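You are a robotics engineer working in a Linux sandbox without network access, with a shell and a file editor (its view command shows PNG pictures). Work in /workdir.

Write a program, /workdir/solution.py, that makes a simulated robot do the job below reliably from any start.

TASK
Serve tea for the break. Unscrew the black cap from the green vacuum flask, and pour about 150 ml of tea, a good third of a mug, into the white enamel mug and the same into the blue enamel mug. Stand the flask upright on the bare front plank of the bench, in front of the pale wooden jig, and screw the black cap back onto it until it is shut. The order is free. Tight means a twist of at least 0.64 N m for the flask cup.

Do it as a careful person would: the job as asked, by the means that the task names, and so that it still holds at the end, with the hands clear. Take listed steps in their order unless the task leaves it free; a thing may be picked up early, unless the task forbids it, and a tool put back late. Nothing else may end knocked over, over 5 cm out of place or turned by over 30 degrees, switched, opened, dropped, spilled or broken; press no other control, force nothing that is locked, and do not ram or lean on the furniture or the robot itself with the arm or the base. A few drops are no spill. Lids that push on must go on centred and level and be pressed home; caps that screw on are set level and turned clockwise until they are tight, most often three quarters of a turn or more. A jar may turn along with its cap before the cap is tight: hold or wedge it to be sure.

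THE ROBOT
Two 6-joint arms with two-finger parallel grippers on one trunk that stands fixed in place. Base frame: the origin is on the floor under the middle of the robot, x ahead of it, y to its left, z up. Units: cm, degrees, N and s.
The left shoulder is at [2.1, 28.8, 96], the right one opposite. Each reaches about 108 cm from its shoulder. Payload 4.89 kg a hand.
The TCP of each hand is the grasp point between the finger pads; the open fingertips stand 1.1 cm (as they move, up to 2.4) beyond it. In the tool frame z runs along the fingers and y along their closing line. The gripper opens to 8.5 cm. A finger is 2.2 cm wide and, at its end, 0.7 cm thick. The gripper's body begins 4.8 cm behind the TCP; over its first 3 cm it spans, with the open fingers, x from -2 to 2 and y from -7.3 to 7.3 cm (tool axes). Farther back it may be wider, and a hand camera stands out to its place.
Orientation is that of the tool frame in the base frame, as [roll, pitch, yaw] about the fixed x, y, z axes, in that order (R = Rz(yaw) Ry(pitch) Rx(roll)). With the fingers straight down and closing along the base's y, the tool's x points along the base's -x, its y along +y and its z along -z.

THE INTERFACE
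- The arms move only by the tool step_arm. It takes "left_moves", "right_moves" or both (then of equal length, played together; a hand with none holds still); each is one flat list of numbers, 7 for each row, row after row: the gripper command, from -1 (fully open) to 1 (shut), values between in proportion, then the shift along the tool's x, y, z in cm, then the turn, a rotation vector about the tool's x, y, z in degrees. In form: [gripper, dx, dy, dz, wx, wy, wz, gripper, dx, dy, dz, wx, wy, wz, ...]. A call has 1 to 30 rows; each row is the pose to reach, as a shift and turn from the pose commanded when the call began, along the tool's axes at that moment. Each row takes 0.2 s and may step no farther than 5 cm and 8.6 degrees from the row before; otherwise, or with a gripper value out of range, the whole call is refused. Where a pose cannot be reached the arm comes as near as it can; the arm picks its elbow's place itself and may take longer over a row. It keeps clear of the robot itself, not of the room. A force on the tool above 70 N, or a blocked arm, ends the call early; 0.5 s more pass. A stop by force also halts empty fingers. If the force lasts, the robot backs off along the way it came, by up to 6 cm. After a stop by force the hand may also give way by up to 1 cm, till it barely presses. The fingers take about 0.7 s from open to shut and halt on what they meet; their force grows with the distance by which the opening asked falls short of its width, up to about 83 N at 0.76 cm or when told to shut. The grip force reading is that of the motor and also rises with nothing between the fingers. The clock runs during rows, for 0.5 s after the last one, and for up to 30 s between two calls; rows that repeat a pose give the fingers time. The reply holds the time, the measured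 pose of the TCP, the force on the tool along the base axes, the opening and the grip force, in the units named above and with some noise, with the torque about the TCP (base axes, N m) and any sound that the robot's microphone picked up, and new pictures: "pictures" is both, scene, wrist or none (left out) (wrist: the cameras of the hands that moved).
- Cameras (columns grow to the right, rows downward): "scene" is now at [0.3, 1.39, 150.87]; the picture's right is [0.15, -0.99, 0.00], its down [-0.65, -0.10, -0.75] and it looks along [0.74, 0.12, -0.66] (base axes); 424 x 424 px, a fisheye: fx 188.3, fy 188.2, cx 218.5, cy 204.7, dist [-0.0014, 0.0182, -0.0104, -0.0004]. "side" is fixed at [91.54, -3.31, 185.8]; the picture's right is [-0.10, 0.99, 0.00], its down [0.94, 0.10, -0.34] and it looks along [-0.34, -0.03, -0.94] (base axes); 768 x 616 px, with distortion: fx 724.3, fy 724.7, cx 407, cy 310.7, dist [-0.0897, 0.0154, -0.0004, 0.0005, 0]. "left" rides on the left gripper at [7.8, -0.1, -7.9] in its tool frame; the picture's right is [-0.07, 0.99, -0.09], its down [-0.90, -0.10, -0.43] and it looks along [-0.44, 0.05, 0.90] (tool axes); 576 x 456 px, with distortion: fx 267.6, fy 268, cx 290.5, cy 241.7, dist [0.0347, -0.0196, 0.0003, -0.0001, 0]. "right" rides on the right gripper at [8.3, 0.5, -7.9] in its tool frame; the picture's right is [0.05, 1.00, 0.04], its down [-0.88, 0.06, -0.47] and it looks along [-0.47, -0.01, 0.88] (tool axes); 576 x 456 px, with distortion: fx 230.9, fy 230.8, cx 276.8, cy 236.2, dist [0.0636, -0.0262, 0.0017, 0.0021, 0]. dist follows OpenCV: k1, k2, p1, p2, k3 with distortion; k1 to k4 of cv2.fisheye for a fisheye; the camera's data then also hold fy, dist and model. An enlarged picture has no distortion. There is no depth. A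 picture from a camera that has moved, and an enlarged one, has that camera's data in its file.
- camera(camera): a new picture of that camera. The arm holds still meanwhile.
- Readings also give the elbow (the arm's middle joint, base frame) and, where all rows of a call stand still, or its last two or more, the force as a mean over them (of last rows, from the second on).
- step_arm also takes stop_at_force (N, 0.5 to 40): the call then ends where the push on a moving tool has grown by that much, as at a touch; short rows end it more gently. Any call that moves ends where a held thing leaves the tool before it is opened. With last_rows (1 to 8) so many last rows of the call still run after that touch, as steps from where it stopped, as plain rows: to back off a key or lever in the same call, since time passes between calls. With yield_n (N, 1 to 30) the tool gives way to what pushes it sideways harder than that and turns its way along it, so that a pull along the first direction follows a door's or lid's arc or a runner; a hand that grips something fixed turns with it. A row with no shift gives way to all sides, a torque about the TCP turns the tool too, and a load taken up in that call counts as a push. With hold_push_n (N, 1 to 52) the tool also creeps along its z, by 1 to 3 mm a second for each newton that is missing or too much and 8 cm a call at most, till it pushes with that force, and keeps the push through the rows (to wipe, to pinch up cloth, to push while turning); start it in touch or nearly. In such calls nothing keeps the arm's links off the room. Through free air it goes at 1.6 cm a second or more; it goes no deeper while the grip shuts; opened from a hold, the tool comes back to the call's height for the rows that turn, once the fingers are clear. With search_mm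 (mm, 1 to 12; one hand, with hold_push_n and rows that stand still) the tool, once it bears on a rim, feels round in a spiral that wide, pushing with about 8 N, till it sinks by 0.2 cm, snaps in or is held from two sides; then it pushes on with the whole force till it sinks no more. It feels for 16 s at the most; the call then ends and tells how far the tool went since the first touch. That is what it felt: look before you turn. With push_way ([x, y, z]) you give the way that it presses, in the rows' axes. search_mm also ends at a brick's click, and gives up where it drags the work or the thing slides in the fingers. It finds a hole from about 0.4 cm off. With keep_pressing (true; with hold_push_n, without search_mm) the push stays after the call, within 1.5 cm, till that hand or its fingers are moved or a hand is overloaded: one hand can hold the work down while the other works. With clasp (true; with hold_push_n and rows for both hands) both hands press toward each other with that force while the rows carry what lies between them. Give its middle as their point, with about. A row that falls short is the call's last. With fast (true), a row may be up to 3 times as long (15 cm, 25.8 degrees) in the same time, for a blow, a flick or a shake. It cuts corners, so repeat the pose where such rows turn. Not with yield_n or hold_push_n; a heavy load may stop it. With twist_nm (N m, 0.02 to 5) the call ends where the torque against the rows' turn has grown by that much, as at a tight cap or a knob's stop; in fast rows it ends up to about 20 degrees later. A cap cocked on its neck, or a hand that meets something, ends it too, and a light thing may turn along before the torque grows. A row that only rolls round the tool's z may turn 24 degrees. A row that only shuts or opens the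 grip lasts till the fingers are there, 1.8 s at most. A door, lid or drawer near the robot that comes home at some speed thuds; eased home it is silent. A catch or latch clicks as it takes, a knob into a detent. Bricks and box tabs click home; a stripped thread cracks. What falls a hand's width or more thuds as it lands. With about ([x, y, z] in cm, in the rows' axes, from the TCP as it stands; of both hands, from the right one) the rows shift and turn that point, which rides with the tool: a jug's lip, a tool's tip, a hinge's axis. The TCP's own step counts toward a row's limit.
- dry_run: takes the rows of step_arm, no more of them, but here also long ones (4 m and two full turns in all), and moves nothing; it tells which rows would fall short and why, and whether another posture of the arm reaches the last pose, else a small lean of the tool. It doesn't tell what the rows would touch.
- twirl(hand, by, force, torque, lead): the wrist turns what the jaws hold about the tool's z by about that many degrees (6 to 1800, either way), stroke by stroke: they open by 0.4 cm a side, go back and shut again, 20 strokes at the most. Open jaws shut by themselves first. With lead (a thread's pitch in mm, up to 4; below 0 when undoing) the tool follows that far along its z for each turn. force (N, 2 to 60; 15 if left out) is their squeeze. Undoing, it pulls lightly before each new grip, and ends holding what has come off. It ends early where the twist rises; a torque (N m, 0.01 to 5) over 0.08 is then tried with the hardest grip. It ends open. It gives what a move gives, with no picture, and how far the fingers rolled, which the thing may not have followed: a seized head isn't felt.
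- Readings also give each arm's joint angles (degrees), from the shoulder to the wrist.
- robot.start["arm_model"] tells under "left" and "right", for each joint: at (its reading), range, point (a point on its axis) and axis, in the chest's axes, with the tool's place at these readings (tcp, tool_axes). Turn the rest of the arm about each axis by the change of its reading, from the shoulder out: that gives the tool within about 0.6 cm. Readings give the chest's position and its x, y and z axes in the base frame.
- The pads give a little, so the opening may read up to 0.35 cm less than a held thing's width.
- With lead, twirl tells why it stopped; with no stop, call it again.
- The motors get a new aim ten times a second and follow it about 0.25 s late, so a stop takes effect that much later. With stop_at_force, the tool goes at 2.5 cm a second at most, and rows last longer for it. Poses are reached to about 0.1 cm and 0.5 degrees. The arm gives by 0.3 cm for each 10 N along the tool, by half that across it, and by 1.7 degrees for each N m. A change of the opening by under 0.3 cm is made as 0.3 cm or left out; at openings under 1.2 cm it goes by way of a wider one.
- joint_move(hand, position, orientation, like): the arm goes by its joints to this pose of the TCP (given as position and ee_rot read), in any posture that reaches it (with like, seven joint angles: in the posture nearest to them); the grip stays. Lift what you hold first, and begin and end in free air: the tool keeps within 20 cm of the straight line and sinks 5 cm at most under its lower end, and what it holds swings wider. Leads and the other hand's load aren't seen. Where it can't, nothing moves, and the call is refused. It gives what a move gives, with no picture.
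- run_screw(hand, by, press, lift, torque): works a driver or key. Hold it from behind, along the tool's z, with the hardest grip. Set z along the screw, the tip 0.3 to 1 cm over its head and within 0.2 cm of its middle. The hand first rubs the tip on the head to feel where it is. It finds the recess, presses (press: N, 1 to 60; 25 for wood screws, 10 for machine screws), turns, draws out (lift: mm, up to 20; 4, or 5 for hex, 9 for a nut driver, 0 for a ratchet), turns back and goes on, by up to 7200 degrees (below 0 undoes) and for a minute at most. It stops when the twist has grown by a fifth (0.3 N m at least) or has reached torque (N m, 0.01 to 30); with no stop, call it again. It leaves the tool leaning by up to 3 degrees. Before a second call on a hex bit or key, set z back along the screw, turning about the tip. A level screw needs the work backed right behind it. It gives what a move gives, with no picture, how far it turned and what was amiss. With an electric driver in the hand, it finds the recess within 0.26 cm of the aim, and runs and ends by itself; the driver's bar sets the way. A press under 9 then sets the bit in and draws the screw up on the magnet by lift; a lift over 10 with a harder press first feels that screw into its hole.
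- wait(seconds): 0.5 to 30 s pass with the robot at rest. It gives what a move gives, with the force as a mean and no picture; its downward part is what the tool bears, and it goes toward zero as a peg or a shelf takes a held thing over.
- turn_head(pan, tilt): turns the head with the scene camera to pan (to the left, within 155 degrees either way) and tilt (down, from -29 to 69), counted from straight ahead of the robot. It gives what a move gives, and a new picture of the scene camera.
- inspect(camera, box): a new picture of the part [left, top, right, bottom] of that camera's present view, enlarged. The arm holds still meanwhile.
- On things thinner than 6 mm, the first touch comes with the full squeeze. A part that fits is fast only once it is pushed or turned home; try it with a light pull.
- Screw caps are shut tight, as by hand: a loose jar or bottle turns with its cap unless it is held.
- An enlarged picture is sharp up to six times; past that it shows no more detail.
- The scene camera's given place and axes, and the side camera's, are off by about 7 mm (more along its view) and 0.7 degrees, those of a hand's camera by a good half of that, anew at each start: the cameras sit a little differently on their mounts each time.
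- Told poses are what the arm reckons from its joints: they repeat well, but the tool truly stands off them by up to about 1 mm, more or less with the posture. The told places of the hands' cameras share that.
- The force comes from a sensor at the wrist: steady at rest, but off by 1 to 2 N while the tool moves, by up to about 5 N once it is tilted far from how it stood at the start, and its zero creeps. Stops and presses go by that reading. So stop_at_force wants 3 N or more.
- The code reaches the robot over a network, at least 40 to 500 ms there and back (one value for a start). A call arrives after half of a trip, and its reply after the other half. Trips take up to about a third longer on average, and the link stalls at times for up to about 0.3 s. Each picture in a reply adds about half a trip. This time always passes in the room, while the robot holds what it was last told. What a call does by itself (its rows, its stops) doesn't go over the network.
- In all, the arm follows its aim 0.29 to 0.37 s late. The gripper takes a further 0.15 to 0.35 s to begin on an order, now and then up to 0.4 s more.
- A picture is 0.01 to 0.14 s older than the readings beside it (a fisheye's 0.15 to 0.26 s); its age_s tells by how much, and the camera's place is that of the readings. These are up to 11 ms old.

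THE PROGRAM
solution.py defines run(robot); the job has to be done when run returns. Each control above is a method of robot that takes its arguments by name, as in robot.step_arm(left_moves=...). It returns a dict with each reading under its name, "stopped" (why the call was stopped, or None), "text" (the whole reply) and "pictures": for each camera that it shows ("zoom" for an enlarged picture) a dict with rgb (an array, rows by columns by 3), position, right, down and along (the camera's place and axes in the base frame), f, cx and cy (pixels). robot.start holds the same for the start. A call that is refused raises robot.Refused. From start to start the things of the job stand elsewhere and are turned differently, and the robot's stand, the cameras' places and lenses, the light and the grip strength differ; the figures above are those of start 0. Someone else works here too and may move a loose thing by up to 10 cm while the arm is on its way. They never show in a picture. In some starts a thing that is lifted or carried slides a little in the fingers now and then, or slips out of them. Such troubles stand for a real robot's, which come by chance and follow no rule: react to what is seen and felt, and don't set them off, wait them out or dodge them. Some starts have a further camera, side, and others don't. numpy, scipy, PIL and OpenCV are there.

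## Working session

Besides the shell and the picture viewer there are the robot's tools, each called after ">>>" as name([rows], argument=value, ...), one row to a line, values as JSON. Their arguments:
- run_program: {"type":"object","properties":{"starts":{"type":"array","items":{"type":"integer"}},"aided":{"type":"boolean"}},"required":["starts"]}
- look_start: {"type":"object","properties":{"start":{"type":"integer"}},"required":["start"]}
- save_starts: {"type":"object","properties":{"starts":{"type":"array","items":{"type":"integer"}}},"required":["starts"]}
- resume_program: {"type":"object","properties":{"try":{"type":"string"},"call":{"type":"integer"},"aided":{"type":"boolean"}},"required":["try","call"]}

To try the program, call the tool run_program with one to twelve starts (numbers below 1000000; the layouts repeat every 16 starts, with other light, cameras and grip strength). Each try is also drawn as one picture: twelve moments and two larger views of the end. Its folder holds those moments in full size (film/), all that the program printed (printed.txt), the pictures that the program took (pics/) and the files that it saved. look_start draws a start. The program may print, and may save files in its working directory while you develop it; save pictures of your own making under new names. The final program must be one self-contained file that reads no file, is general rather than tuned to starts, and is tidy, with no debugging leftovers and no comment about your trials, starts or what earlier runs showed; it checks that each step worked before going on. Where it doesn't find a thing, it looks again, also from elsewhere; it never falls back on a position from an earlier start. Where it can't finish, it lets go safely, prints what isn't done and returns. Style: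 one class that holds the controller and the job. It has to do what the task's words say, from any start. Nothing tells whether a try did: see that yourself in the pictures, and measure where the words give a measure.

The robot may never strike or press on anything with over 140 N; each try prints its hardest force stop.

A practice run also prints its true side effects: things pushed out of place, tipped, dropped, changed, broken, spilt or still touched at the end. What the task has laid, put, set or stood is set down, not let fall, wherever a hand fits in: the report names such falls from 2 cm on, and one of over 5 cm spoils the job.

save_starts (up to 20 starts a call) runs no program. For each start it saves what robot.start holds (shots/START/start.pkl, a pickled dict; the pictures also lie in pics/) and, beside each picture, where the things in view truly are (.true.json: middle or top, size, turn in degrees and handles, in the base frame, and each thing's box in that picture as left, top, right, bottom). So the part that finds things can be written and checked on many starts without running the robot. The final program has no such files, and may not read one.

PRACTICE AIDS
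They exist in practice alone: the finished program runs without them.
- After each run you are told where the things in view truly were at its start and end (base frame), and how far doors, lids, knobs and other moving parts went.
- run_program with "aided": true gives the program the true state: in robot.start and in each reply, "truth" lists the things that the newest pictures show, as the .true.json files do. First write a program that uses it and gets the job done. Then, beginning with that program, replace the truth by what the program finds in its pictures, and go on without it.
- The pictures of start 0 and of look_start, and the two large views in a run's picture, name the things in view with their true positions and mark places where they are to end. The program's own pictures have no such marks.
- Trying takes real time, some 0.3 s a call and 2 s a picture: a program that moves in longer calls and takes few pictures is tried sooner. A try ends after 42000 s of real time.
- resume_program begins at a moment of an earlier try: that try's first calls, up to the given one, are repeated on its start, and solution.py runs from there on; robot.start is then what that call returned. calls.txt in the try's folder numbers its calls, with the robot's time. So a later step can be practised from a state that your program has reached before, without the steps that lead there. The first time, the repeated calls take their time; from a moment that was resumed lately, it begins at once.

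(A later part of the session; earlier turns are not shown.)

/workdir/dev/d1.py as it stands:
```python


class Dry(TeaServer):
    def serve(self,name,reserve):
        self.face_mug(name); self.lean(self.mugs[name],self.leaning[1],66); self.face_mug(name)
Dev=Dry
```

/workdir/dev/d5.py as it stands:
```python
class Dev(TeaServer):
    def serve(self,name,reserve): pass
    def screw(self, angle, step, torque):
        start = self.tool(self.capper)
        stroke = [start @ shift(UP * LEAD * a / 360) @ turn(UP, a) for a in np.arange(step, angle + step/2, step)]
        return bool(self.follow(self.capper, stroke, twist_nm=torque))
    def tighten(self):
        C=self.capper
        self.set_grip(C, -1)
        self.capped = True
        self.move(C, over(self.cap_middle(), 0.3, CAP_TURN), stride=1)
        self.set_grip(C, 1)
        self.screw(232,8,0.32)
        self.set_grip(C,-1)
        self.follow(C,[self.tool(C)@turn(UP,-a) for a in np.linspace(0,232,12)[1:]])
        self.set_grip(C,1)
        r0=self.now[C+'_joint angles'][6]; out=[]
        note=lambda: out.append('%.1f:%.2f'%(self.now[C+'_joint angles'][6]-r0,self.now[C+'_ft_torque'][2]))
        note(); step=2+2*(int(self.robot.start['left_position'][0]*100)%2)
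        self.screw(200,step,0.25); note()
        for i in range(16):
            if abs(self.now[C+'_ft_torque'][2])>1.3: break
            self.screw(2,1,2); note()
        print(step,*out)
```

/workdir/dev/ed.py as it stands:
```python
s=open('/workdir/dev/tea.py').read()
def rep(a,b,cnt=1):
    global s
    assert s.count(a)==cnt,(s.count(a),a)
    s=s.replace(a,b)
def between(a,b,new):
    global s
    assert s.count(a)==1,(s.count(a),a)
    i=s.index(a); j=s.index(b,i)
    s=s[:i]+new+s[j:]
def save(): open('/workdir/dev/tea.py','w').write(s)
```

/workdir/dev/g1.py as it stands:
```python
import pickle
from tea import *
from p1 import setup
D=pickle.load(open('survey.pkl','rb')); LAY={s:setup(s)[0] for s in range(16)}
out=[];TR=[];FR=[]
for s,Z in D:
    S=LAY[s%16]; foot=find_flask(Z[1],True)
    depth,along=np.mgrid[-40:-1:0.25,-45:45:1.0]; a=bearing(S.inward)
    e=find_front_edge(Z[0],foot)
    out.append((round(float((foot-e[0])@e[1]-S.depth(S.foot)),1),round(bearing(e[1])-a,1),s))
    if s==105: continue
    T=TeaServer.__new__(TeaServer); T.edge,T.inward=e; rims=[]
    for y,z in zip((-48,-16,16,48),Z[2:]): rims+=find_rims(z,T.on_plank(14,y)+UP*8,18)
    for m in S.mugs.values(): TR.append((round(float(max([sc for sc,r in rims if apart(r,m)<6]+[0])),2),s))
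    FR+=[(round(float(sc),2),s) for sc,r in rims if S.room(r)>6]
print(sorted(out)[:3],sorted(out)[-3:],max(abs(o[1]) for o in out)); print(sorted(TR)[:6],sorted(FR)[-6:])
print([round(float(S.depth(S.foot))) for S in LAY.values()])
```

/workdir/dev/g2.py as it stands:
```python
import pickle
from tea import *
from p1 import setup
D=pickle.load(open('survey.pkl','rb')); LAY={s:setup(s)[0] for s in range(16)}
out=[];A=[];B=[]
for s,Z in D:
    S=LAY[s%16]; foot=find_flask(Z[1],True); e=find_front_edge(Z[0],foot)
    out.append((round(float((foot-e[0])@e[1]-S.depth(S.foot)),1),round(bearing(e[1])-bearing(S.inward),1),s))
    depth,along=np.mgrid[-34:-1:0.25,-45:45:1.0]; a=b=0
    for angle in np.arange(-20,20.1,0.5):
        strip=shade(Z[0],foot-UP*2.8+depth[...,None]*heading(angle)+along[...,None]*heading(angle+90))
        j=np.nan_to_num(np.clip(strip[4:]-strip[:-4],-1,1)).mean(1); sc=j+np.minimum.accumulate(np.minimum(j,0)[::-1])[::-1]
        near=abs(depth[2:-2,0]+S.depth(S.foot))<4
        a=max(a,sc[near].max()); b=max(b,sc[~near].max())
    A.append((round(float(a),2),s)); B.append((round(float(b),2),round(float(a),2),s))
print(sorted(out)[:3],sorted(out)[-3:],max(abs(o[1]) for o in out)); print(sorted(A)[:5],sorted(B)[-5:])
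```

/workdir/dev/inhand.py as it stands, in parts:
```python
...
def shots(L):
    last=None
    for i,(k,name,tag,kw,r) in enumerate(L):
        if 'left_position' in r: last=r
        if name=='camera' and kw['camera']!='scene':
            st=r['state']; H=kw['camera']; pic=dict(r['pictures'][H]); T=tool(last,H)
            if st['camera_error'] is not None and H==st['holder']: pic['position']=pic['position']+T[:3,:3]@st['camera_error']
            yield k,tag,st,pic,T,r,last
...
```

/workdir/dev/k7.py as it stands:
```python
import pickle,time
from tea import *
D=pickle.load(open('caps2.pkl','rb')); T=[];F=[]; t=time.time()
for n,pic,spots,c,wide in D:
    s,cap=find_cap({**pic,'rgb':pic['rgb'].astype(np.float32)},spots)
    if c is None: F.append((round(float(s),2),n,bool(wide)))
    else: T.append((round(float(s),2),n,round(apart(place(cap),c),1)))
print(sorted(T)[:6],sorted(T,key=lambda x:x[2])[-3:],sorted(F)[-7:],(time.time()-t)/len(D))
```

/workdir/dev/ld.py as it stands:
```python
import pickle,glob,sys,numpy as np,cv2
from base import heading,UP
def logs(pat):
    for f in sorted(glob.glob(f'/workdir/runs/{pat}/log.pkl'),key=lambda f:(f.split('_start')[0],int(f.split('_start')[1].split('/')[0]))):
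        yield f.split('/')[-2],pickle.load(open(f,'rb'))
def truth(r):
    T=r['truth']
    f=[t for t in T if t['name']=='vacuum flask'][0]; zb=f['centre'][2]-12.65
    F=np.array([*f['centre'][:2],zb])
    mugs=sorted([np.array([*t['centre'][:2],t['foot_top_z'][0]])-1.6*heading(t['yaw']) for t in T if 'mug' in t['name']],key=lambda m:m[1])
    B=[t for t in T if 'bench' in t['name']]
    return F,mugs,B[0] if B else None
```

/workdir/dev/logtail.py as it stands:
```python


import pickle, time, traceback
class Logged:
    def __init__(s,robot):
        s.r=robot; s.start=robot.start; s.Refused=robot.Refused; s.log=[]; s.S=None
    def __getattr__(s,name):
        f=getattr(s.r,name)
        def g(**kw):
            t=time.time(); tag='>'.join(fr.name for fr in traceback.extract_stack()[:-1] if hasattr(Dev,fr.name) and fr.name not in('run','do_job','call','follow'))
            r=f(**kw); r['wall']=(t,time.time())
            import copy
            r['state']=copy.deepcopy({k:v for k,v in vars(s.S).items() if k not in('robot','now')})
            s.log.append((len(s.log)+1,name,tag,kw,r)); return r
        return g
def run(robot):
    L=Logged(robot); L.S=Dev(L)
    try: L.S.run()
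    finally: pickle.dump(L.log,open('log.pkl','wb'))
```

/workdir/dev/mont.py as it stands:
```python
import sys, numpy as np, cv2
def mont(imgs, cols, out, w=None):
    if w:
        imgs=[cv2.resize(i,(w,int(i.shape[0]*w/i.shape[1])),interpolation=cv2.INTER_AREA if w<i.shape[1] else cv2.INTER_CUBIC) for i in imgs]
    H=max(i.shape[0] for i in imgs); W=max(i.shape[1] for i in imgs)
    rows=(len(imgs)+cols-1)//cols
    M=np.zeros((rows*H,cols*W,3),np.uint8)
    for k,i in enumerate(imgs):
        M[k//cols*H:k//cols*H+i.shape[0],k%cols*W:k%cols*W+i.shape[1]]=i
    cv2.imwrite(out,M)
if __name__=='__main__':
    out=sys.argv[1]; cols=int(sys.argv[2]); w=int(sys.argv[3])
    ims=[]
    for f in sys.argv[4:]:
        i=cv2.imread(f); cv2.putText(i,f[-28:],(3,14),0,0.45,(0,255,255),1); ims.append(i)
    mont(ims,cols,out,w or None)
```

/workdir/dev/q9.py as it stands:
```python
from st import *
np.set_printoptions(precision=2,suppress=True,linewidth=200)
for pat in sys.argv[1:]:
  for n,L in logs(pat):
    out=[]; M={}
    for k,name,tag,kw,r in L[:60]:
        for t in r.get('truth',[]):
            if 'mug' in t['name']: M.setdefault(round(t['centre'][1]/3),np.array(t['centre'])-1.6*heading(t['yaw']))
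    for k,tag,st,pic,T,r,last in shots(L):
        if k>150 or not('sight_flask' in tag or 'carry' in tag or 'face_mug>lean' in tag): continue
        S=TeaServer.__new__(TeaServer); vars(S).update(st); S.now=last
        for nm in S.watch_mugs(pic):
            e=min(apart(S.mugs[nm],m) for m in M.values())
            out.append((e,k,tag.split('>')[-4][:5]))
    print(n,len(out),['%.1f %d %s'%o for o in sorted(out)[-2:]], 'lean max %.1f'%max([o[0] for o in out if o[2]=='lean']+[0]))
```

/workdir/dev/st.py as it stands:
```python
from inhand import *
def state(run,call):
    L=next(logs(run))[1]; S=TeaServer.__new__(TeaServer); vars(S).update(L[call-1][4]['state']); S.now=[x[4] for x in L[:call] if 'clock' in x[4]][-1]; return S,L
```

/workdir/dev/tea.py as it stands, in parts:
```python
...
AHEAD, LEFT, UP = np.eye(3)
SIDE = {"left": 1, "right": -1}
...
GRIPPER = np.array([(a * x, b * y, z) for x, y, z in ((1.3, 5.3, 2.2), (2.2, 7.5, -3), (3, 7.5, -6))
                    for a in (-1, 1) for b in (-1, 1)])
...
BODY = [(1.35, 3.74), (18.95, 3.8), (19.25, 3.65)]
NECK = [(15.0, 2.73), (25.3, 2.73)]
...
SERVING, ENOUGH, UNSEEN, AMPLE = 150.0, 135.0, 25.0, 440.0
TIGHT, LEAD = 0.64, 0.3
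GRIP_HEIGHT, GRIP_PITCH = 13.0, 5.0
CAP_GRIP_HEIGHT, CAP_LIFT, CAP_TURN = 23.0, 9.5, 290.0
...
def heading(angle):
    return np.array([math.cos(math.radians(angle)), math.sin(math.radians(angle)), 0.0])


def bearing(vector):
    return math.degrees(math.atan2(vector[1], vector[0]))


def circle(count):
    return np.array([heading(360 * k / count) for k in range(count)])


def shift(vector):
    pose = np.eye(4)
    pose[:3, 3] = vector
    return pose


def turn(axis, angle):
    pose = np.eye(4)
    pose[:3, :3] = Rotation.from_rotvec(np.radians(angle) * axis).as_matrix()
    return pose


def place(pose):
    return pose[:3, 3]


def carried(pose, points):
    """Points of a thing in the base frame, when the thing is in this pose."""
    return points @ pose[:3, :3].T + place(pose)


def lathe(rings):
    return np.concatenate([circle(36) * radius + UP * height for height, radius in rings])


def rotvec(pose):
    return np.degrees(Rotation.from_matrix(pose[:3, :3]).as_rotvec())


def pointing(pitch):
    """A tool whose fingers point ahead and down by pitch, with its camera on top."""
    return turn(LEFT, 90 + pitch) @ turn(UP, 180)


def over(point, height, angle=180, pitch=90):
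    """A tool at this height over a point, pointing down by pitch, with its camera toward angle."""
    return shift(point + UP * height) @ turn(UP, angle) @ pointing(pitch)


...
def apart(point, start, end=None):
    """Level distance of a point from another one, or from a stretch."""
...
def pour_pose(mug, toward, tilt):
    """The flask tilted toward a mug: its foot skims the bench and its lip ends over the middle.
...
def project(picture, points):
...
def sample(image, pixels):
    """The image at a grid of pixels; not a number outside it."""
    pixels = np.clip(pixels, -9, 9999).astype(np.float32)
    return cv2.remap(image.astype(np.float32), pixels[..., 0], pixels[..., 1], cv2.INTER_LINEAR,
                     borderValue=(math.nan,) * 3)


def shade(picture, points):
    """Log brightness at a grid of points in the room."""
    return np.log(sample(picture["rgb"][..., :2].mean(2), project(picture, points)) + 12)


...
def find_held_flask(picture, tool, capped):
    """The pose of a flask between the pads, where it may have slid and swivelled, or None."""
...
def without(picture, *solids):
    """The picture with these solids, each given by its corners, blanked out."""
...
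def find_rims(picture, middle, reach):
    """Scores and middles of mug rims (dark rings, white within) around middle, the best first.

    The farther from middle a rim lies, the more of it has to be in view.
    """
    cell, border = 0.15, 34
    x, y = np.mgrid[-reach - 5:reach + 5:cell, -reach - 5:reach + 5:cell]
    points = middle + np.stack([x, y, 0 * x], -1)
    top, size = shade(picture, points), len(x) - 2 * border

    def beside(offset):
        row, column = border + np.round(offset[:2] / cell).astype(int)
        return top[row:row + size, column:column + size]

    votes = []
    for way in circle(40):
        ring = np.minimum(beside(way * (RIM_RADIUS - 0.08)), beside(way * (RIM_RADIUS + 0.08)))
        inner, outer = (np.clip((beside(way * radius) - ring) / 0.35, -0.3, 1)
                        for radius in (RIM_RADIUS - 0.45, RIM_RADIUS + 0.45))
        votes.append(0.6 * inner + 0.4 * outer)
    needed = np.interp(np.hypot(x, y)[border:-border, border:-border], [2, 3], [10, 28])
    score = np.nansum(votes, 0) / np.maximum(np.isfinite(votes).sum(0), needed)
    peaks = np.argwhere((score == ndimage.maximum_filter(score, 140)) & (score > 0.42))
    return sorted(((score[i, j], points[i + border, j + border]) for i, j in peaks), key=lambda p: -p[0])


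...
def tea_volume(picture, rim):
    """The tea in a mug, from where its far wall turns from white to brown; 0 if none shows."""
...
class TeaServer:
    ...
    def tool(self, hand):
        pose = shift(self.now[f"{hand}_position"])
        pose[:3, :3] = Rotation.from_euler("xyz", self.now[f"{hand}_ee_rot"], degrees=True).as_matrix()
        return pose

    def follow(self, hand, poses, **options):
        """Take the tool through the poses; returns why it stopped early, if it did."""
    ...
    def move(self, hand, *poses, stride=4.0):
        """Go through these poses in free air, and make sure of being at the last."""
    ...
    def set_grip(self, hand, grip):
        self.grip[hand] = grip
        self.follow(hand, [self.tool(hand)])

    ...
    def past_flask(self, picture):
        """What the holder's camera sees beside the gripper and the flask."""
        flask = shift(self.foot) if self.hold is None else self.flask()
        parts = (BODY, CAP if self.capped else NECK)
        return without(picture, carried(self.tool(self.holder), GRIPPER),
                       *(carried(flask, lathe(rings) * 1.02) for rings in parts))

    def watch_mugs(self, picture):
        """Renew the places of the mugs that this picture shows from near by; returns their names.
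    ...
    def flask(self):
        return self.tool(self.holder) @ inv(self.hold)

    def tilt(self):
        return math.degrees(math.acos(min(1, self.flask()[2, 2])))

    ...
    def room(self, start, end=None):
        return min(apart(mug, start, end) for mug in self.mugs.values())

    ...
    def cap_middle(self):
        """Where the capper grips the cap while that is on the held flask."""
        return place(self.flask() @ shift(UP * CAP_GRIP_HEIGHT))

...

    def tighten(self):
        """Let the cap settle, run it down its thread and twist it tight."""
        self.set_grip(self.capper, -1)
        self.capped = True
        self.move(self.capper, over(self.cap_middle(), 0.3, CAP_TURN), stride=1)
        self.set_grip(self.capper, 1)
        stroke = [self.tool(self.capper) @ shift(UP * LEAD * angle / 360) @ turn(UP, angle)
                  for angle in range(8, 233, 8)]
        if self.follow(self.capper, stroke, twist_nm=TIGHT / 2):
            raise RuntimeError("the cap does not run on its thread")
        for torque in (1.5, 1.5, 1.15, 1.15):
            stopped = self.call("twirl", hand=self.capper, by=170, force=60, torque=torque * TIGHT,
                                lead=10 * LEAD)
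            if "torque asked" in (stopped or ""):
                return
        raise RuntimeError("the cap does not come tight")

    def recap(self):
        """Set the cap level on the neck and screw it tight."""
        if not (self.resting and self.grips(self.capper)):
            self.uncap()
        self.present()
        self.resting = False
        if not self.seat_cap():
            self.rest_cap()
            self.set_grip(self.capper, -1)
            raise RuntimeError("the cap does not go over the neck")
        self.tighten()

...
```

>>> run_program(starts=[105,94,108,109], aided=true)

```text
start 105: the program ran to its end; ended at 195 s after 92 calls; force stops 0; side effects: none; picture: runs/025_start105/film.png
truly, at the start (base frame, cm): vacuum flask middle [76.2, -13.2, 90.1], turned -101.0 degrees; enamel mug middle [78.8, 14.3, 81.5], turned -65.0 degrees; enamel mug middle [81.5, -49.4, 81.5], turned 5.0 degrees; bare bench front top [83.9, -11.3, 77.5], turned -96.0 degrees; flask cup middle [76.2, -13.2, 100.7], turned -101.0 degrees
truly, at the end (base frame, cm): vacuum flask middle [82.5, 0.2, 90.1], turned -96.0 degrees; enamel mug middle [78.8, 14.3, 81.5], turned -65.0 degrees; enamel mug middle [81.5, -49.4, 81.5], turned 5.0 degrees; bare bench front top [83.9, -11.3, 77.5], turned -96.0 degrees; flask cup middle [82.5, 0.2, 100.7], turned -52.0 degrees; raffia tie middle [95.2, -17.8, 77.9]; raffia tie middle [96.5, -18.8, 77.8]; raffia tie middle [98.3, -17.0, 77.7]; raffia tie middle [99.0, -20.4, 77.7]; raffia tie middle [101.5, -14.4, 77.7]; raffia tie middle [100.2, -18.2, 77.7]; raffia tie middle [100.8, -20.1, 78.1]; raffia tie middle [102.2, -16.6, 77.7]; raffia tie middle [102.4, -21.1, 78.0];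 raffia tie middle [102.7, -20.4, 77.7]; red-marked batten middle [110.2, -19.2, 84.6], turned -96.0 degrees
2 0.0:0.00 -130.2:0.05 -131.0:0.49 -132.0:1.10 -133.0:1.62
Tea is served.

start 94: the program ran to its end; ended at 177 s after 87 calls; force stops 0; side effects: none; picture: runs/025_start94/film.png
truly, at the start (base frame, cm): vacuum flask middle [85.1, -1.7, 88.8], turned 0.0 degrees; enamel mug middle [87.0, 12.9, 80.1], turned 98.0 degrees; enamel mug middle [86.1, -40.9, 80.1], turned 6.0 degrees; bare bench front top [80.7, -1.7, 76.2], turned -88.0 degrees
truly, at the end (base frame, cm): vacuum flask middle [75.5, 0.0, 88.8], turned -2.0 degrees; enamel mug middle [87.0, 12.9, 80.1], turned 98.0 degrees; enamel mug middle [86.1, -40.9, 80.1], turned 6.0 degrees; bare bench front top [80.7, -1.7, 76.2], turned -88.0 degrees; flask cup middle [75.5, 0.0, 99.3], turned 133.0 degrees; raffia tie middle [95.8, -5.1, 76.4]; raffia tie middle [96.7, -7.0, 76.7]; raffia tie middle [97.1, -8.4, 76.4]; raffia tie middle [97.9, -6.1, 76.4]; raffia tie middle [98.1, -7.8, 76.7]; raffia tie middle [98.7, -7.1, 76.7]; raffia tie middle [98.6, -2.2, 76.4]; raffia tie middle [99.5, -4.3, 76.4]; raffia tie middle [100.3, -7.8, 76.6]; raffia tie middle [100.6, -7.9, 76.4]
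4 0.0:-0.01 -129.7:-0.07 -130.7:0.08 -132.2:0.53 -133.4:0.92 -134.8:1.31
Tea is served.

start 108: the program ran to its end; ended at 186 s after 92 calls; force stops 0; side effects: none; picture: runs/025_start108/film.png
truly, at the start (base frame, cm): vacuum flask middle [73.6, 17.5, 89.2], turned 170.0 degrees; enamel mug middle [81.3, 39.4, 80.5], turned 111.0 degrees; enamel mug middle [78.2, -16.0, 80.5], turned 11.0 degrees; bare bench front top [83.4, 1.6, 76.6], turned -91.0 degrees; flask cup middle [73.6, 17.5, 99.7], turned 170.0 degrees
truly, at the end (base frame, cm): vacuum flask middle [78.2, 0.0, 89.2], turned 159.0 degrees; enamel mug middle [81.3, 39.4, 80.5], turned 111.0 degrees; enamel mug middle [78.2, -16.0, 80.5], turned 11.0 degrees; bare bench front top [83.4, 1.6, 76.6], turned -91.0 degrees; flask cup middle [78.2, 0.0, 99.7], turned -104.0 degrees; raffia tie middle [97.7, -2.7, 76.8]; raffia tie middle [98.5, -5.6, 77.0]; raffia tie middle [99.4, -6.1, 76.8]; raffia tie middle [100.3, -3.7, 76.8]; raffia tie middle [101.2, 0.2, 76.8]; raffia tie middle [100.5, -5.9, 77.2]; raffia tie middle [102.1, -1.9, 76.8]; raffia tie middle [101.8, -5.3, 77.0]; raffia tie middle [102.0, -5.2, 77.2]; raffia tie middle [102.9, -5.6, 76.8]
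2 0.0:-0.02 129.6:0.02 130.4:0.49 131.6:0.92 132.6:1.54
Tea is served.

start 109: the program ran to its end; ended at 170 s after 84 calls; force stops 0; side effects: none; picture: runs/025_start109/film.png
truly, at the start (base frame, cm): vacuum flask middle [83.1, 16.0, 90.0], turned -115.0 degrees; enamel mug middle [82.1, 54.2, 81.3], turned -128.0 degrees; enamel mug middle [81.5, -18.8, 81.3], turned 83.0 degrees; bare bench front top [83.1, 13.1, 77.3], turned -83.0 degrees
truly, at the end (base frame, cm): vacuum flask middle [81.5, -4.0, 90.0], turned -127.0 degrees; enamel mug middle [82.1, 54.2, 81.3], turned -128.0 degrees; enamel mug middle [81.5, -18.8, 81.3], turned 83.0 degrees; bare bench front top [83.1, 13.1, 77.3], turned -83.0 degrees; flask cup middle [81.5, -4.0, 100.5], turned -113.0 degrees; raffia tie middle [97.2, 5.6, 77.7]; raffia tie middle [98.7, 10.8, 77.5]; raffia tie middle [100.3, 5.2, 77.9]; raffia tie middle [100.2, 6.6, 77.6]; raffia tie middle [100.5, 8.5, 77.9]; raffia tie middle [100.5, 10.0, 77.5]; raffia tie middle [101.0, 13.9, 77.5]; raffia tie middle [102.1, 12.0, 77.5]; raffia tie middle [103.3, 8.0, 77.7]; raffia tie middle [103.4, 8.4, 77.5]; red-marked batten middle [110.5, 11.2, 84.4], turned -83.0 degrees
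4 0.0:-0.01 128.9:0.03 129.8:0.48 130.8:1.17 132.0:1.59
Tea is served.
```

```bash
cd /workdir/dev && python - <<'E'
from inhand import *
for n,L in logs('025*'):
    t=0; print(n)
    for k,name,tag,kw,r in L:
        if 'clock' not in r: continue
        st=r['state']; C,H=st['capper'],st['holder']
        if ('screw' in tag.split('>')[-1]):
            y={x['name']:x['yaw'] for x in r['truth'] if 'flask' in x['name']}
            print(' ',k,tag.split('>')[-1],'%.1fs'%(r['clock']-t),len(kw[C+'_moves'])//7,(r['stopped'] or '')[11:17],'%.1f'%r[C+'_ee_rot'][2],r[C+'_ft_torque'][2],r[H+'_ft_torque'][2],r[C+'_force'][2],y.get('flask cup'),y.get('vacuum flask'),r.get('heard',''))
            if r['stopped'] and n.endswith('94') and 'tighten' in tag: print(r['stopped'],[k for k in r if not k.startswith(('left','right'))])
        t=r['clock']
E
```

```text
025_start94
  38 unscrew 4.3s 18  -70.2 0.01 0.23 -3.9 178.0 4.0 
  44 unscrew 6.7s 30  -75.6 0.02 0.27 0.5 -28.0 3.0 
  45 unscrew 1.6s 4  -70.1 0.01 0.25 0.3 -22.0 3.0 
  51 unscrew 6.8s 30  -75.8 -0.02 0.35 4.8 131.0 3.0 
  52 unscrew 1.6s 4  -70.2 0.01 0.3 5.5 137.0 3.0 
  71 screw 6.6s 29  58.0 0.0 0.22 0.8 -95.0 3.0 
  75 screw 6.8s 30  170.0 0.08 0.21 0.9 145.0 3.0 
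  76 screw 1.4s 20 row 5  160.2 -0.07 0.31 1.2 136.0 0.0 
stopped in row 5 (left hand): the torque grew by the amount asked; the commanded pose is now the measured one ['stopped', 'text', 'clock', 'chest position', 'chest axes', 'head pan, tilt', 'stopped in row 5 (left hand)', 'truth', 'pictures', 'wall', 'state']
  77 screw 1.2s 2  159.2 0.08 0.24 0.7 134.0 -1.0 
  78 screw 1.2s 2  157.7 0.53 -0.16 0.7 133.0 -1.0 
  79 screw 1.2s 2  156.6 0.92 -0.6 0.6 132.0 -2.0 
  80 screw 1.1s 2  155.1 1.31 -1.03 1.2 131.0 -4.0 
025_start105
  38 unscrew 4.4s 18  -70.2 -0.01 0.11 0.0 -9.0 -93.0 
  44 unscrew 6.8s 30  -75.3 -0.01 0.04 0.3 145.0 -93.0 
  45 unscrew 1.6s 4  -70.0 0.01 0.13 0.5 151.0 -93.0 
  51 unscrew 6.9s 30  -75.3 -0.04 0.16 5.3 -54.0 -93.0 
  52 unscrew 1.6s 4  -69.8 -0.03 0.09 4.4 -49.0 -93.0 
  71 screw 6.6s 29  58.0 0.02 0.09 -0.1 79.0 -93.0 
  75 screw 6.8s 30  -129.7 0.01 0.1 0.0 20.0 -93.0 
  76 screw 6.9s 30  170.4 0.04 0.07 -0.2 -40.0 -94.0 
  77 screw 2.2s 30 row 8  160.0 0.05 0.08 -0.1 -51.0 -94.0 
  78 screw 1.2s 2  159.1 0.49 -0.43 0.0 -52.0 -95.0 
  79 screw 1.2s 2  158.1 1.1 -0.97 -0.7 -53.0 -96.0 
  80 screw 1.2s 2  157.1 1.62 -1.58 -0.3 -54.0 -97.0 
025_start108
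  38 unscrew 6.4s 29  -69.8 -0.05 -0.21 -2.5 -64.0 160.0 
  44 unscrew 6.7s 30  -75.3 -0.05 -0.26 2.9 90.0 159.0 
  45 unscrew 1.5s 4  -69.6 0.0 -0.33 3.4 96.0 159.0 
  51 unscrew 6.7s 30  -75.4 -0.02 -0.31 2.2 -110.0 159.0 
  52 unscrew 1.5s 4  -70.2 -0.02 -0.29 1.5 -105.0 159.0 
  71 screw 6.5s 29  57.7 0.01 -0.32 2.3 24.0 159.0 
  75 screw 6.6s 30  -130.0 0.03 -0.34 1.5 -36.0 158.0 
  76 screw 7.5s 30  170.2 0.19 -0.5 1.2 -96.0 158.0 
  77 screw 2.0s 30 row 7  160.1 0.02 -0.33 0.2 -106.0 158.0 
  78 screw 1.1s 2  159.2 0.49 -0.79 0.3 -107.0 157.0 
  79 screw 1.1s 2  158.1 0.92 -1.22 0.3 -108.0 156.0 
  80 screw 1.0s 2  157.1 1.54 -1.85 0.3 -109.0 155.0 
025_start109
  38 unscrew 6.6s 29  -70.1 0.0 0.02 3.0 91.0 -126.0 
  44 unscrew 6.8s 30  -75.6 -0.03 -0.04 4.0 -114.0 -127.0 
  45 unscrew 1.5s 4  -69.7 -0.03 -0.01 4.0 -108.0 -127.0 
  64 screw 6.6s 29  57.8 0.01 -0.06 4.0 16.0 -127.0 
  68 screw 6.8s 30  169.8 0.01 -0.04 3.6 -105.0 -127.0 
  69 screw 1.4s 20 row 4  161.2 0.03 0.01 1.0 -113.0 -127.0 
  70 screw 1.2s 2  160.2 0.48 -0.47 -0.3 -114.0 -128.0 
  71 screw 1.1s 2  159.2 1.17 -1.16 -0.1 -115.0 -129.0 
  72 screw 1.2s 2  158.1 1.59 -1.64 1.3 -116.0 -130.0 
```

```bash
cd /workdir/dev && cat > e8.py <<'E'
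from ed import *
between('''    def tighten(self):''','''    def recap(self):''','''    def screw(self, angle, step, torque):
        """Turn the gripped cap down its thread; tells whether this torque stopped it."""
        stroke = [self.tool(self.capper) @ shift(UP * LEAD * turned / 360) @ turn(UP, turned)
                  for turned in np.arange(angle, 0, -step)[::-1]]
        return bool(self.follow(self.capper, stroke, twist_nm=torque))

    def wind_back(self):
        """Open the capper and roll it back to where a stroke begins."""
        self.set_grip(self.capper, -1)
        start = self.tool(self.capper)
        angles = np.linspace(0, (CAP_TURN + 10 - bearing(start[:3, 0])) % 360 - 10, 13)[1:]
        self.follow(self.capper, [start @ turn(UP, -angle) for angle in angles])

    def twist(self):
        return self.now[f"{self.capper}_ft_torque"][2]

    def tighten(self):
        """Let the cap settle, run it down its thread, and twist it until the wrist feels it tight."""
        self.set_grip(self.capper, -1)
        self.capped = True
        self.move(self.capper, over(self.cap_middle(), 0.3, CAP_TURN), stride=1)
        self.set_grip(self.capper, 1)
        if self.screw(STROKE, 8, TIGHT / 2):
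            raise RuntimeError("the cap does not run on its thread")
        for _ in range(4):
            self.wind_back()
            idle = self.twist()
            self.set_grip(self.capper, 1)
            if self.screw(STROKE, 2, TIGHT / 2):
                for margin in np.linspace(1.5, 1.15, 8):
                    self.screw(1.5, 0.75, 3 * TIGHT)
                    if self.twist() - idle > margin * TIGHT:
                        print(f"The cap is tight at {self.twist() - idle:.2f} N m.")
                        return
        raise RuntimeError("the cap does not come tight")

''')
rep('''TIGHT, LEAD = 0.64, 0.3''','''TIGHT, LEAD, STROKE = 0.64, 0.3, 232.0''')
save()
E
python e8.py; cat > q12.py <<'E'
from st import *
for n,L in logs(sys.argv[1]):
    out=[]; ev={}
    for k,name,tag,kw,r in L:
        if tag.endswith('serve>dose'):
            st=r['state']; H=st['holder']; ev[k]='<%.1f>'%math.degrees(math.acos((tool(r,H)@inv(st['hold']))[2,2]))
        if tag.endswith('release_flask>set_grip'): ev[k]='R'
    for k,tag,st,pic,T,r,last in shots(L):
        if st['hold'] is None or 'check_hold' not in tag or k>170: continue
        S=TeaServer.__new__(TeaServer); vars(S).update(st); S.now=last
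        nx=L[k][4]['state'] if k<len(L) else st
        if nx['hold'] is not None and not np.allclose(nx['hold'],st['hold']): d=st['hold']@inv(nx['hold']); ev[k-.5]='s%d(%.1f,%.1f,%.0f)'%(k,*(d@[0,0,13,1])[[0,2]]-[0,13],rotvec(d)[1])
        if tag.endswith('face_mug>lean>guide>check_hold>snapshot') and abs(S.tilt()-25)<2:
            nm=min(S.mugs,key=lambda m:apart(S.mugs[m],S.leaning[0]))
            if nm in S.watch_mugs(pic): ev[k]='%s%.0f'%(nm[0],tea_volume(S.past_flask(pic),S.mugs[nm]+UP*8))
    print(n,*[ev[k] for k in sorted(ev)])
E
python q12.py '024*'
```

```text
024_start92 l0 <84.3> l54 <87.3> l165 r0 <93.1> r129 <94.7> r162 R
024_start93 l0 <84.4> l46 <87.0> l139 r0 <93.5> r167 R
024_start94 r0 <84.3> r57 <87.0> r149 l0 <92.9> l149 R
024_start96 l0 <84.6> l49 <87.3> l155 r0 <93.5> R R r157 R
024_start97 l0 <84.2> l52 s73(-0.2,-0.8,-5) s75(-0.0,-0.3,-2) R s88(-0.4,-1.4,1) R s101(-0.1,-1.6,1) R l57 <86.9> l147 r0 <93.0> r152 R
024_start98 l0 <84.4> l41 <87.3> l152 r0 <93.8> s86(-0.3,-0.4,-3) r160 R s102(-0.1,-1.1,1) R r155 R
024_start105 l0 <84.1> l52 <87.2> l149
024_start106 r0 s64(-0.2,-0.7,-1) R r0 <84.2> s95(-0.1,-0.7,-3) r49 R r52 <87.3> r147 l0 <93.3> l162 R
```

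```bash
cd /workdir/dev && cat > q13.py <<'E'
from st import *
from mont import mont
np.set_printoptions(precision=1,suppress=True,linewidth=200)
ims=[]
for n,L in logs(sys.argv[1]):
  out=[]
  for k,tag,st,pic,T,r,last in shots(L):
    if not tag.endswith('face_mug>lean>guide>check_hold>snapshot') or k>170: continue
    S=TeaServer.__new__(TeaServer); vars(S).update(st); S.now=last
    if abs(S.tilt()-25)>2: continue
    p=S.past_flask(pic); rim=S.leaning[0]+UP*8; f=find_rims(p,rim,12); vis=np.isfinite(shade(p,(rim+circle(40)*4.3)[None])).mean()
    out.append('%d:%.2f/v%.2f'%(k,f[0][0] if f else 0,vis))
    if n.endswith(sys.argv[2]) and vis<0.6: im=pic['rgb'][...,::-1].copy(); im[np.isnan(p['rgb'])]//=2; ims.append(im)
  print(n,'f%.0f'%pic['f'],*out)
if ims: mont(ims[:4],2,'m1.png',500)
E
python q13.py '024*' 96
```

```text
024_start92 f230 64:0.89/v0.57 71:0.75/v0.57 78:0.65/v0.57 86:0.89/v1.00 93:0.71/v1.00 100:0.73/v1.00
024_start93 f244 57:0.91/v1.00 64:0.83/v1.00 71:0.79/v1.00 79:0.94/v0.50 86:0.69/v0.50
024_start94 f266 64:0.90/v0.82 71:0.84/v0.80 78:0.69/v0.80 86:0.77/v0.47 93:0.64/v0.47
024_start96 f284 62:0.96/v1.00 69:0.87/v1.00 76:0.77/v1.00 84:0.60/v0.15 91:0.48/v0.17 120:0.49/v0.17 149:0.51/v0.17
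024_start97 f271 64:0.95/v0.60 71:0.83/v0.62 118:0.81/v0.60 125:0.80/v0.62 131:0.96/v0.75 138:0.73/v0.75
024_start98 f247 57:0.87/v0.50 64:0.70/v0.55 71:0.61/v0.50 79:0.79/v0.80 86:0.51/v0.88 119:0.54/v0.80
024_start105 f254 69:0.96/v0.55 76:0.77/v0.50 83:0.67/v0.53 91:0.00/v1.00 116:0.00/v1.00 141:0.00/v1.00 166:0.00/v1.00
024_start106 f208 62:0.96/v0.70 88:0.98/v0.65 95:0.83/v0.65 119:0.83/v0.65 126:0.71/v0.68 134:0.97/v0.90 141:0.77/v0.88
```

View /workdir/dev/m1.png

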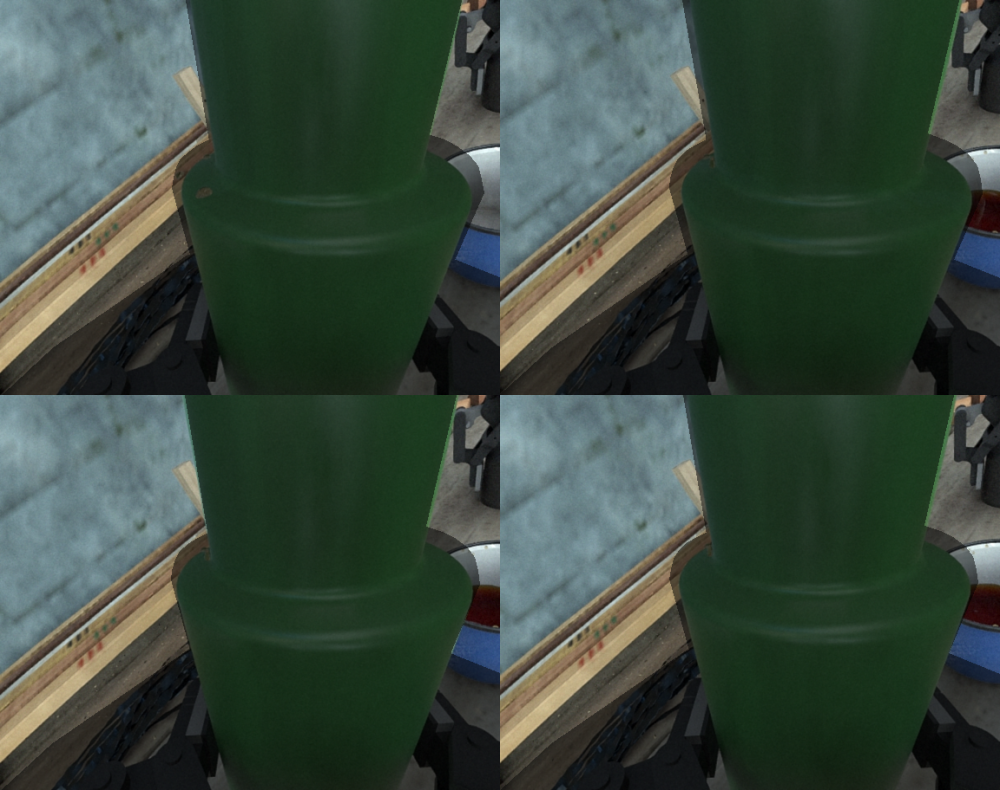

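```bash
cd /workdir/dev && cat > q14.py <<'E'
from st import *
import pickle,glob
D=[];C={}
for pat in ('010*','016*','020*','021*','022*','023*','024*','025*'):
  for n,L in logs(pat):
    for k,tag,st,pic,T,r,last in shots(L):
        key=(n.split('start')[1],round(pic['f'],1))
        if key not in C:
            c={a:pic[a] for a in ('f','fy','cx','cy','dist')}; I=inv(T); c['position']=carried(I,np.array(pic['position']))
            for a in ('right','down','along'): c[a]=I[:3,:3]@pic[a]
            C[key]=c
        if pat<'020' or not tag.endswith('face_mug>lean>guide>check_hold>snapshot') or k>170: continue
        S=TeaServer.__new__(TeaServer); vars(S).update(st); S.now=last
        if abs(S.tilt()-25)>2 or '105' in n and k>85: continue
        p=S.past_flask(pic); p['rgb']=p['rgb'].astype(np.float16); D.append((n[9:]+':%d'%k,p,S.leaning[0]+UP*8))
for f in glob.glob('../shots/*/start.pkl'):
    r=pickle.load(open(f,'rb'))
    for h in SIDE:
        pic=r['pictures'][h]; c={a:pic[a] for a in ('f','fy','cx','cy','dist')}; I=inv(tool(r,h)); c['position']=carried(I,np.array(pic['position']))
        for a in ('right','down','along'): c[a]=I[:3,:3]@pic[a]
        C[(f.split('/')[2],round(pic['f'],1))]=c
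pickle.dump(D,open('looks.pkl','wb')); pickle.dump(C,open('cams.pkl','wb')); print(len(D),len(C))
E
python q14.py; cat > q15.py <<'E'
import pickle
from tea import *
np.set_printoptions(precision=2,suppress=True,linewidth=200)
D=pickle.load(open('looks.pkl','rb'))
for nm,fn in dict(rg=lambda a:a[...,:2].mean(2),mx=lambda a:a.max(2),mean=lambda a:a.mean(2),rb=lambda a:np.maximum(a[...,0],0.7*a[...,2])).items():
    o=[]
    for n,p,rim in D:
        g=fn(p['rgb'].astype(np.float32)); f=find_rims({**p,'rgb':np.dstack([g]*3)},rim,4); o.append((round(float(f[0][0]),2) if f else 0,n))
    print(nm,sorted(o)[:8],np.median([x[0] for x in o]))
C=pickle.load(open('cams.pkl','rb')); hold=shift(UP*13)@pointing(5)
import tea
res={}
for key,c in C.items():
    c={**c,'rgb':np.zeros((456,576,3))}; fl=inv(hold)
    m=without(c,GRIPPER,*(carried(fl,lathe(r)*1.02) for r in (BODY,NECK)))
    for side in (90,-90):
        A=[]
        for lt in (15,22,30,38,45):
            tea.LOOK_TURN=lt
            A.append([np.isfinite(shade(m,carried(inv(pour_pose(np.zeros(3),side,t)@hold),UP*8+circle(40)*4.3)[None])).mean() for t in (5,10,15,20,25,30,35)])
        res[key,side]=A
R=np.array(list(res.values()))
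print('min\n',R.min(0),'\n5%\n',np.percentile(R,5,axis=0),'\nbest tilt per turn: min,5%',R.max(2).min(0),np.percentile(R.max(2),5,axis=0),'best all',np.sort(R.max((1,2)))[:6])
E
python q15.py
```

```text
154 149
rg [(0.45, '96:91'), (0.49, '96:149'), (0.5, '96:120'), (0.53, '98:86'), (0.55, '98:119'), (0.6, '96:84'), (0.61, '98:71'), (0.66, '53:123')] 0.85
mx [(0.49, '96:149'), (0.5, '96:91'), (0.52, '96:120'), (0.53, '98:71'), (0.57, '97:125'), (0.6, '55:94'), (0.6, '96:84'), (0.61, '105:83')] 0.84
mean [(0, '96:91'), (0.51, '96:149'), (0.52, '96:120'), (0.54, '98:71'), (0.57, '98:119'), (0.57, '98:86'), (0.59, '98:64'), (0.6, '96:84')] 0.84
rb [(0.55, '96:120'), (0.55, '96:91'), (0.56, '96:149'), (0.6, '96:84'), (0.61, '98:86'), (0.63, '98:119'), (0.67, '53:123'), (0.67, '53:94')] 0.89
min
 [[0.12 0.17 0.23 0.25 0.25 0.2  0.17]
 [0.2  0.2  0.3  0.4  0.4  0.33 0.3 ]
 [0.2  0.17 0.17 0.3  0.28 0.3  0.3 ]
 [0.25 0.33 0.33 0.3  0.3  0.3  0.3 ]
 [0.15 0.25 0.33 0.35 0.4  0.38 0.3 ]] 
5%
 [[0.2  0.23 0.28 0.33 0.35 0.3  0.28]
 [0.28 0.33 0.38 0.52 0.47 0.42 0.38]
 [0.33 0.33 0.35 0.47 0.45 0.42 0.45]
 [0.28 0.35 0.45 0.53 0.53 0.42 0.4 ]
 [0.2  0.28 0.35 0.4  0.45 0.55 0.42]] 
best tilt per turn: min,5% [0.25 0.42 0.3  0.35 0.45] [0.35 0.53 0.5  0.57 0.55] best all [0.47 0.47 0.5  0.5  0.55 0.55]
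```

```bash
cd /workdir/dev && cat > q16.py <<'E'
from st import *
import tea
np.set_printoptions(precision=2,suppress=True,linewidth=200)
n,L=next(logs('024_start96'))
for k,tag,st,pic,T,r,last in shots(L):
    if k!=91: continue
    S=TeaServer.__new__(TeaServer); vars(S).update(st); S.now=last; m=S.past_flask(pic); mug,tw=S.leaning
    print(S.camera_error,place(S.hold),carried(inv(T),pic['position']),inv(T)[:3,:3]@pic['along'],pic['cx'],place(inv(find_held_flask(pic,T,False))@T))
    for lt in (15,22,30,38,45):
        tea.LOOK_TURN=lt
        print(lt,np.array([np.isfinite(shade(m,carried(S.flask()@inv(pour_pose(mug,tw,t)),mug+UP*8+circle(40)*4.3)[None])).mean() for t in (5,10,15,20,25,30,35,40)]))
E
python q16.py
```

```text
[ 0.1  -0.57  0.36] [-0.04  0.   12.95] [ 8.34 -1.25 -7.51] [-0.41 -0.04  0.91] 297.4 [-0.12  0.09 13.03]
15 [0.12 0.15 0.2  0.25 0.15 0.1  0.   0.  ]
22 [0.07 0.05 0.05 0.12 0.12 0.12 0.15 0.2 ]
30 [0.07 0.05 0.03 0.12 0.15 0.12 0.15 0.15]
38 [0.2  0.12 0.15 0.15 0.17 0.17 0.2  0.17]
45 [0.1  0.17 0.17 0.23 0.33 0.23 0.2  0.23]
```

```bash
cd /workdir/dev && cat > e9.py <<'E'
from ed import *
rep('''    """Log brightness at a grid of points in the room."""
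    return np.log(sample(picture["rgb"][..., :2].mean(2), project(picture, points)) + 12)
''','''    """Log brightness at a grid of points in the room; neither tea nor blue enamel counts as black."""
    brightness = np.maximum(picture["rgb"][..., 0], 0.7 * picture["rgb"][..., 2])
    return np.log(sample(brightness, project(picture, points)) + 12)
''')
rep('''[2, 3], [10, 28])''','''[1, 2, 3], [6, 8, 28])''')
save()
E
python e9.py; (python k7.py > k7.out &) ; python g1.py | tail -2 | head -1; python g2.py | tail -2; python q13.py '024*' xx; python q9.py '024*' '023*' | awk '{printf "%s %s %s %s %s|", $1,$6,$7,$8,$NF}'; echo; cat k7.out
```

```text
[(0.67, 40), (0.77, 56), (0.78, 88), (0.79, 38), (0.79, 71), (0.8, 54)] [(0.47, 37), (0.48, 53), (0.48, 79), (0.49, 37), (0.51, 85), (0.51, 85)]
[(-0.5, 0.0, 55), (-0.3, -0.5, 87), (-0.3, -0.5, 93)] [(0.3, -1.0, 85), (0.3, -0.5, 69), (0.4, -1.0, 43)] 1.5
[(0.52, 106), (0.53, 45), (0.56, 40), (0.57, 74), (0.58, 42)] [(0.16, 0.69, 67), (0.16, 0.7, 57), (0.16, 0.75, 39), (0.17, 0.53, 45), (0.18, 0.7, 51)]
024_start92 f230 64:0.87/v0.57 71:0.76/v0.57 78:0.67/v0.57 86:0.94/v1.00 93:0.80/v1.00 100:0.79/v1.00
024_start93 f244 57:0.91/v1.00 64:0.85/v1.00 71:0.82/v1.00 79:0.99/v0.50 86:0.86/v0.50
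024_start94 f266 64:0.95/v0.82 71:0.94/v0.80 78:0.80/v0.80 86:0.79/v0.47 93:0.71/v0.47
024_start96 f284 62:0.95/v1.00 69:0.91/v1.00 76:0.81/v1.00 84:1.00/v0.15 91:0.85/v0.17 120:0.93/v0.17 149:0.98/v0.17
024_start97 f271 64:0.93/v0.60 71:0.83/v0.62 118:0.82/v0.60 125:0.79/v0.62 131:0.95/v0.75 138:0.80/v0.75
024_start98 f247 57:0.88/v0.50 64:0.79/v0.55 71:0.65/v0.50 79:0.84/v0.80 86:0.61/v0.88 119:0.62/v0.80
024_start105 f254 69:0.97/v0.55 76:0.84/v0.50 83:0.70/v0.53 91:0.00/v1.00 116:0.00/v1.00 141:0.00/v1.00 166:0.00/v1.00
024_start106 f208 62:0.99/v0.70 88:1.00/v0.65 95:0.94/v0.65 119:0.92/v0.65 126:0.81/v0.68 134:0.97/v0.90 141:0.83/v0.88
Traceback (most recent call last):
  File "/workdir/dev/q9.py", line 13, in <module>
    e=min(apart(S.mugs[nm],m) for m in M.values())
ValueError: min() iterable argument is empty
```

```bash
cd /workdir/dev && cat > q17.py <<'E'
import pickle
from inhand import *
E=np.array([st['camera_error'] for T,st in pickle.load(open('scenes.pkl','rb')).values() if st.get('camera_error') is not None]); print(E.mean(0),E.std(0))
C=pickle.load(open('cams.pkl','rb')); rng=np.random.default_rng(0)
for out in (0,0.5):
  hold=shift([-out,0,13])@pointing(5); R=[]
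  for key,c in C.items():
   for i in range(3):
    q={**c,'position':c['position']+E[rng.integers(len(E))],'rgb':np.zeros((456,576,3))}; fl=inv(hold)
    m=without(q,GRIPPER,*(carried(fl,lathe(r)*1.02) for r in (BODY,NECK))); A=[]
    for side in (90,-90):
        T=inv(pour_pose(np.zeros(3),side,25)@hold); away=bearing(-carried(inv(T),q['position']))
        W=np.array([[heading(away+a)*4.05+UP*z for z in (3,3.3,3.7)] for a in range(-60,61,2)])
        v=np.isfinite(shade(m,carried(T,W))).all(1)
        A.append([np.isfinite(shade(m,carried(T,UP*8+circle(40)*4.3)[None])).mean(),v[15:46].sum(),v.sum()])
    R.append(np.min(A,0))
  print(out,np.percentile(R,[0,0.5,1,2,5,10,50],axis=0).T)
E
python q17.py
```

```text
[ 0.01  0.01 -0.12] [0.33 0.23 0.44]
0 [[ 0.2   0.23  0.26  0.3   0.38  0.42  0.65]
 [16.   19.23 21.46 25.   28.3  31.   31.  ]
 [16.   27.46 32.   37.   42.3  46.   61.  ]]
0.5 [[ 0.23  0.33  0.36  0.38  0.45  0.5   0.78]
 [18.   24.23 27.   29.   31.   31.   31.  ]
 [26.   38.   39.   42.92 47.3  51.   61.  ]]
```

```bash
cd /workdir/dev && python q9.py '023*' '020*' | awk '{printf "%s %s %s %s %s|", $1,$6,$7,$8,$NF}'; echo; sleep 100; cat k7.out; cat tea.py d1.py logtail.py > ../solution.py; cp tea.py tea_v8.py
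```

```text
023_start77 '0.8 73 secur'] 0.4|023_start81 '0.9 24 secur'] 0.2|023_start82 '0.7 65 carry'] 0.5|023_start83 '1.0 26 secur'] 0.4|023_start84 '0.7 82 secur'] 0.4|023_start85 '0.7 73 secur'] 0.4|023_start86 '1.5 145 secur'] 0.4|023_start87 '0.8 72 carry'] 0.6|023_start88 '0.8 104 secur'] 0.3|023_start89 '0.5 24 secur'] 0.2|023_start90 '0.8 24 secur'] 0.4|023_start91 '0.6 24 secur'] 0.2|020_start53 '0.7 119 carry'] 0.4|020_start54 '1.2 149 lean'] 1.2|020_start55 '0.5 26 attem'] 0.3|020_start56 '0.9 60 carry'] 0.6|020_start57 '0.6 33 attem'] 0.3|020_start60 '0.4 24 attem'] 0.0|020_start61 '0.5 92 carry'] 0.3|020_start62 '0.4 24 attem'] 0.2|020_start63 '0.5 60 carry'] 0.4|020_start64 '1.0 116 secur'] 0.4|
[(0.72, '76:172', 0.3), (0.74, '65:97', 1.6), (0.74, '65:99', 0.5), (0.76, '71:219', 0.8), (0.77, '65:186', 1.1), (0.77, '71:217', 0.8)] [(0.81, '65:184', 1.1), (0.77, '65:186', 1.1), (0.74, '65:97', 1.6)] [(0.65, '80:86', True), (0.66, '66:70', True), (0.66, '66:90', False), (0.66, '72:178', False), (0.67, '75:86', True), (0.71, '70:88', True), (0.95, '71:165', False)] 0.3646300813686923
```

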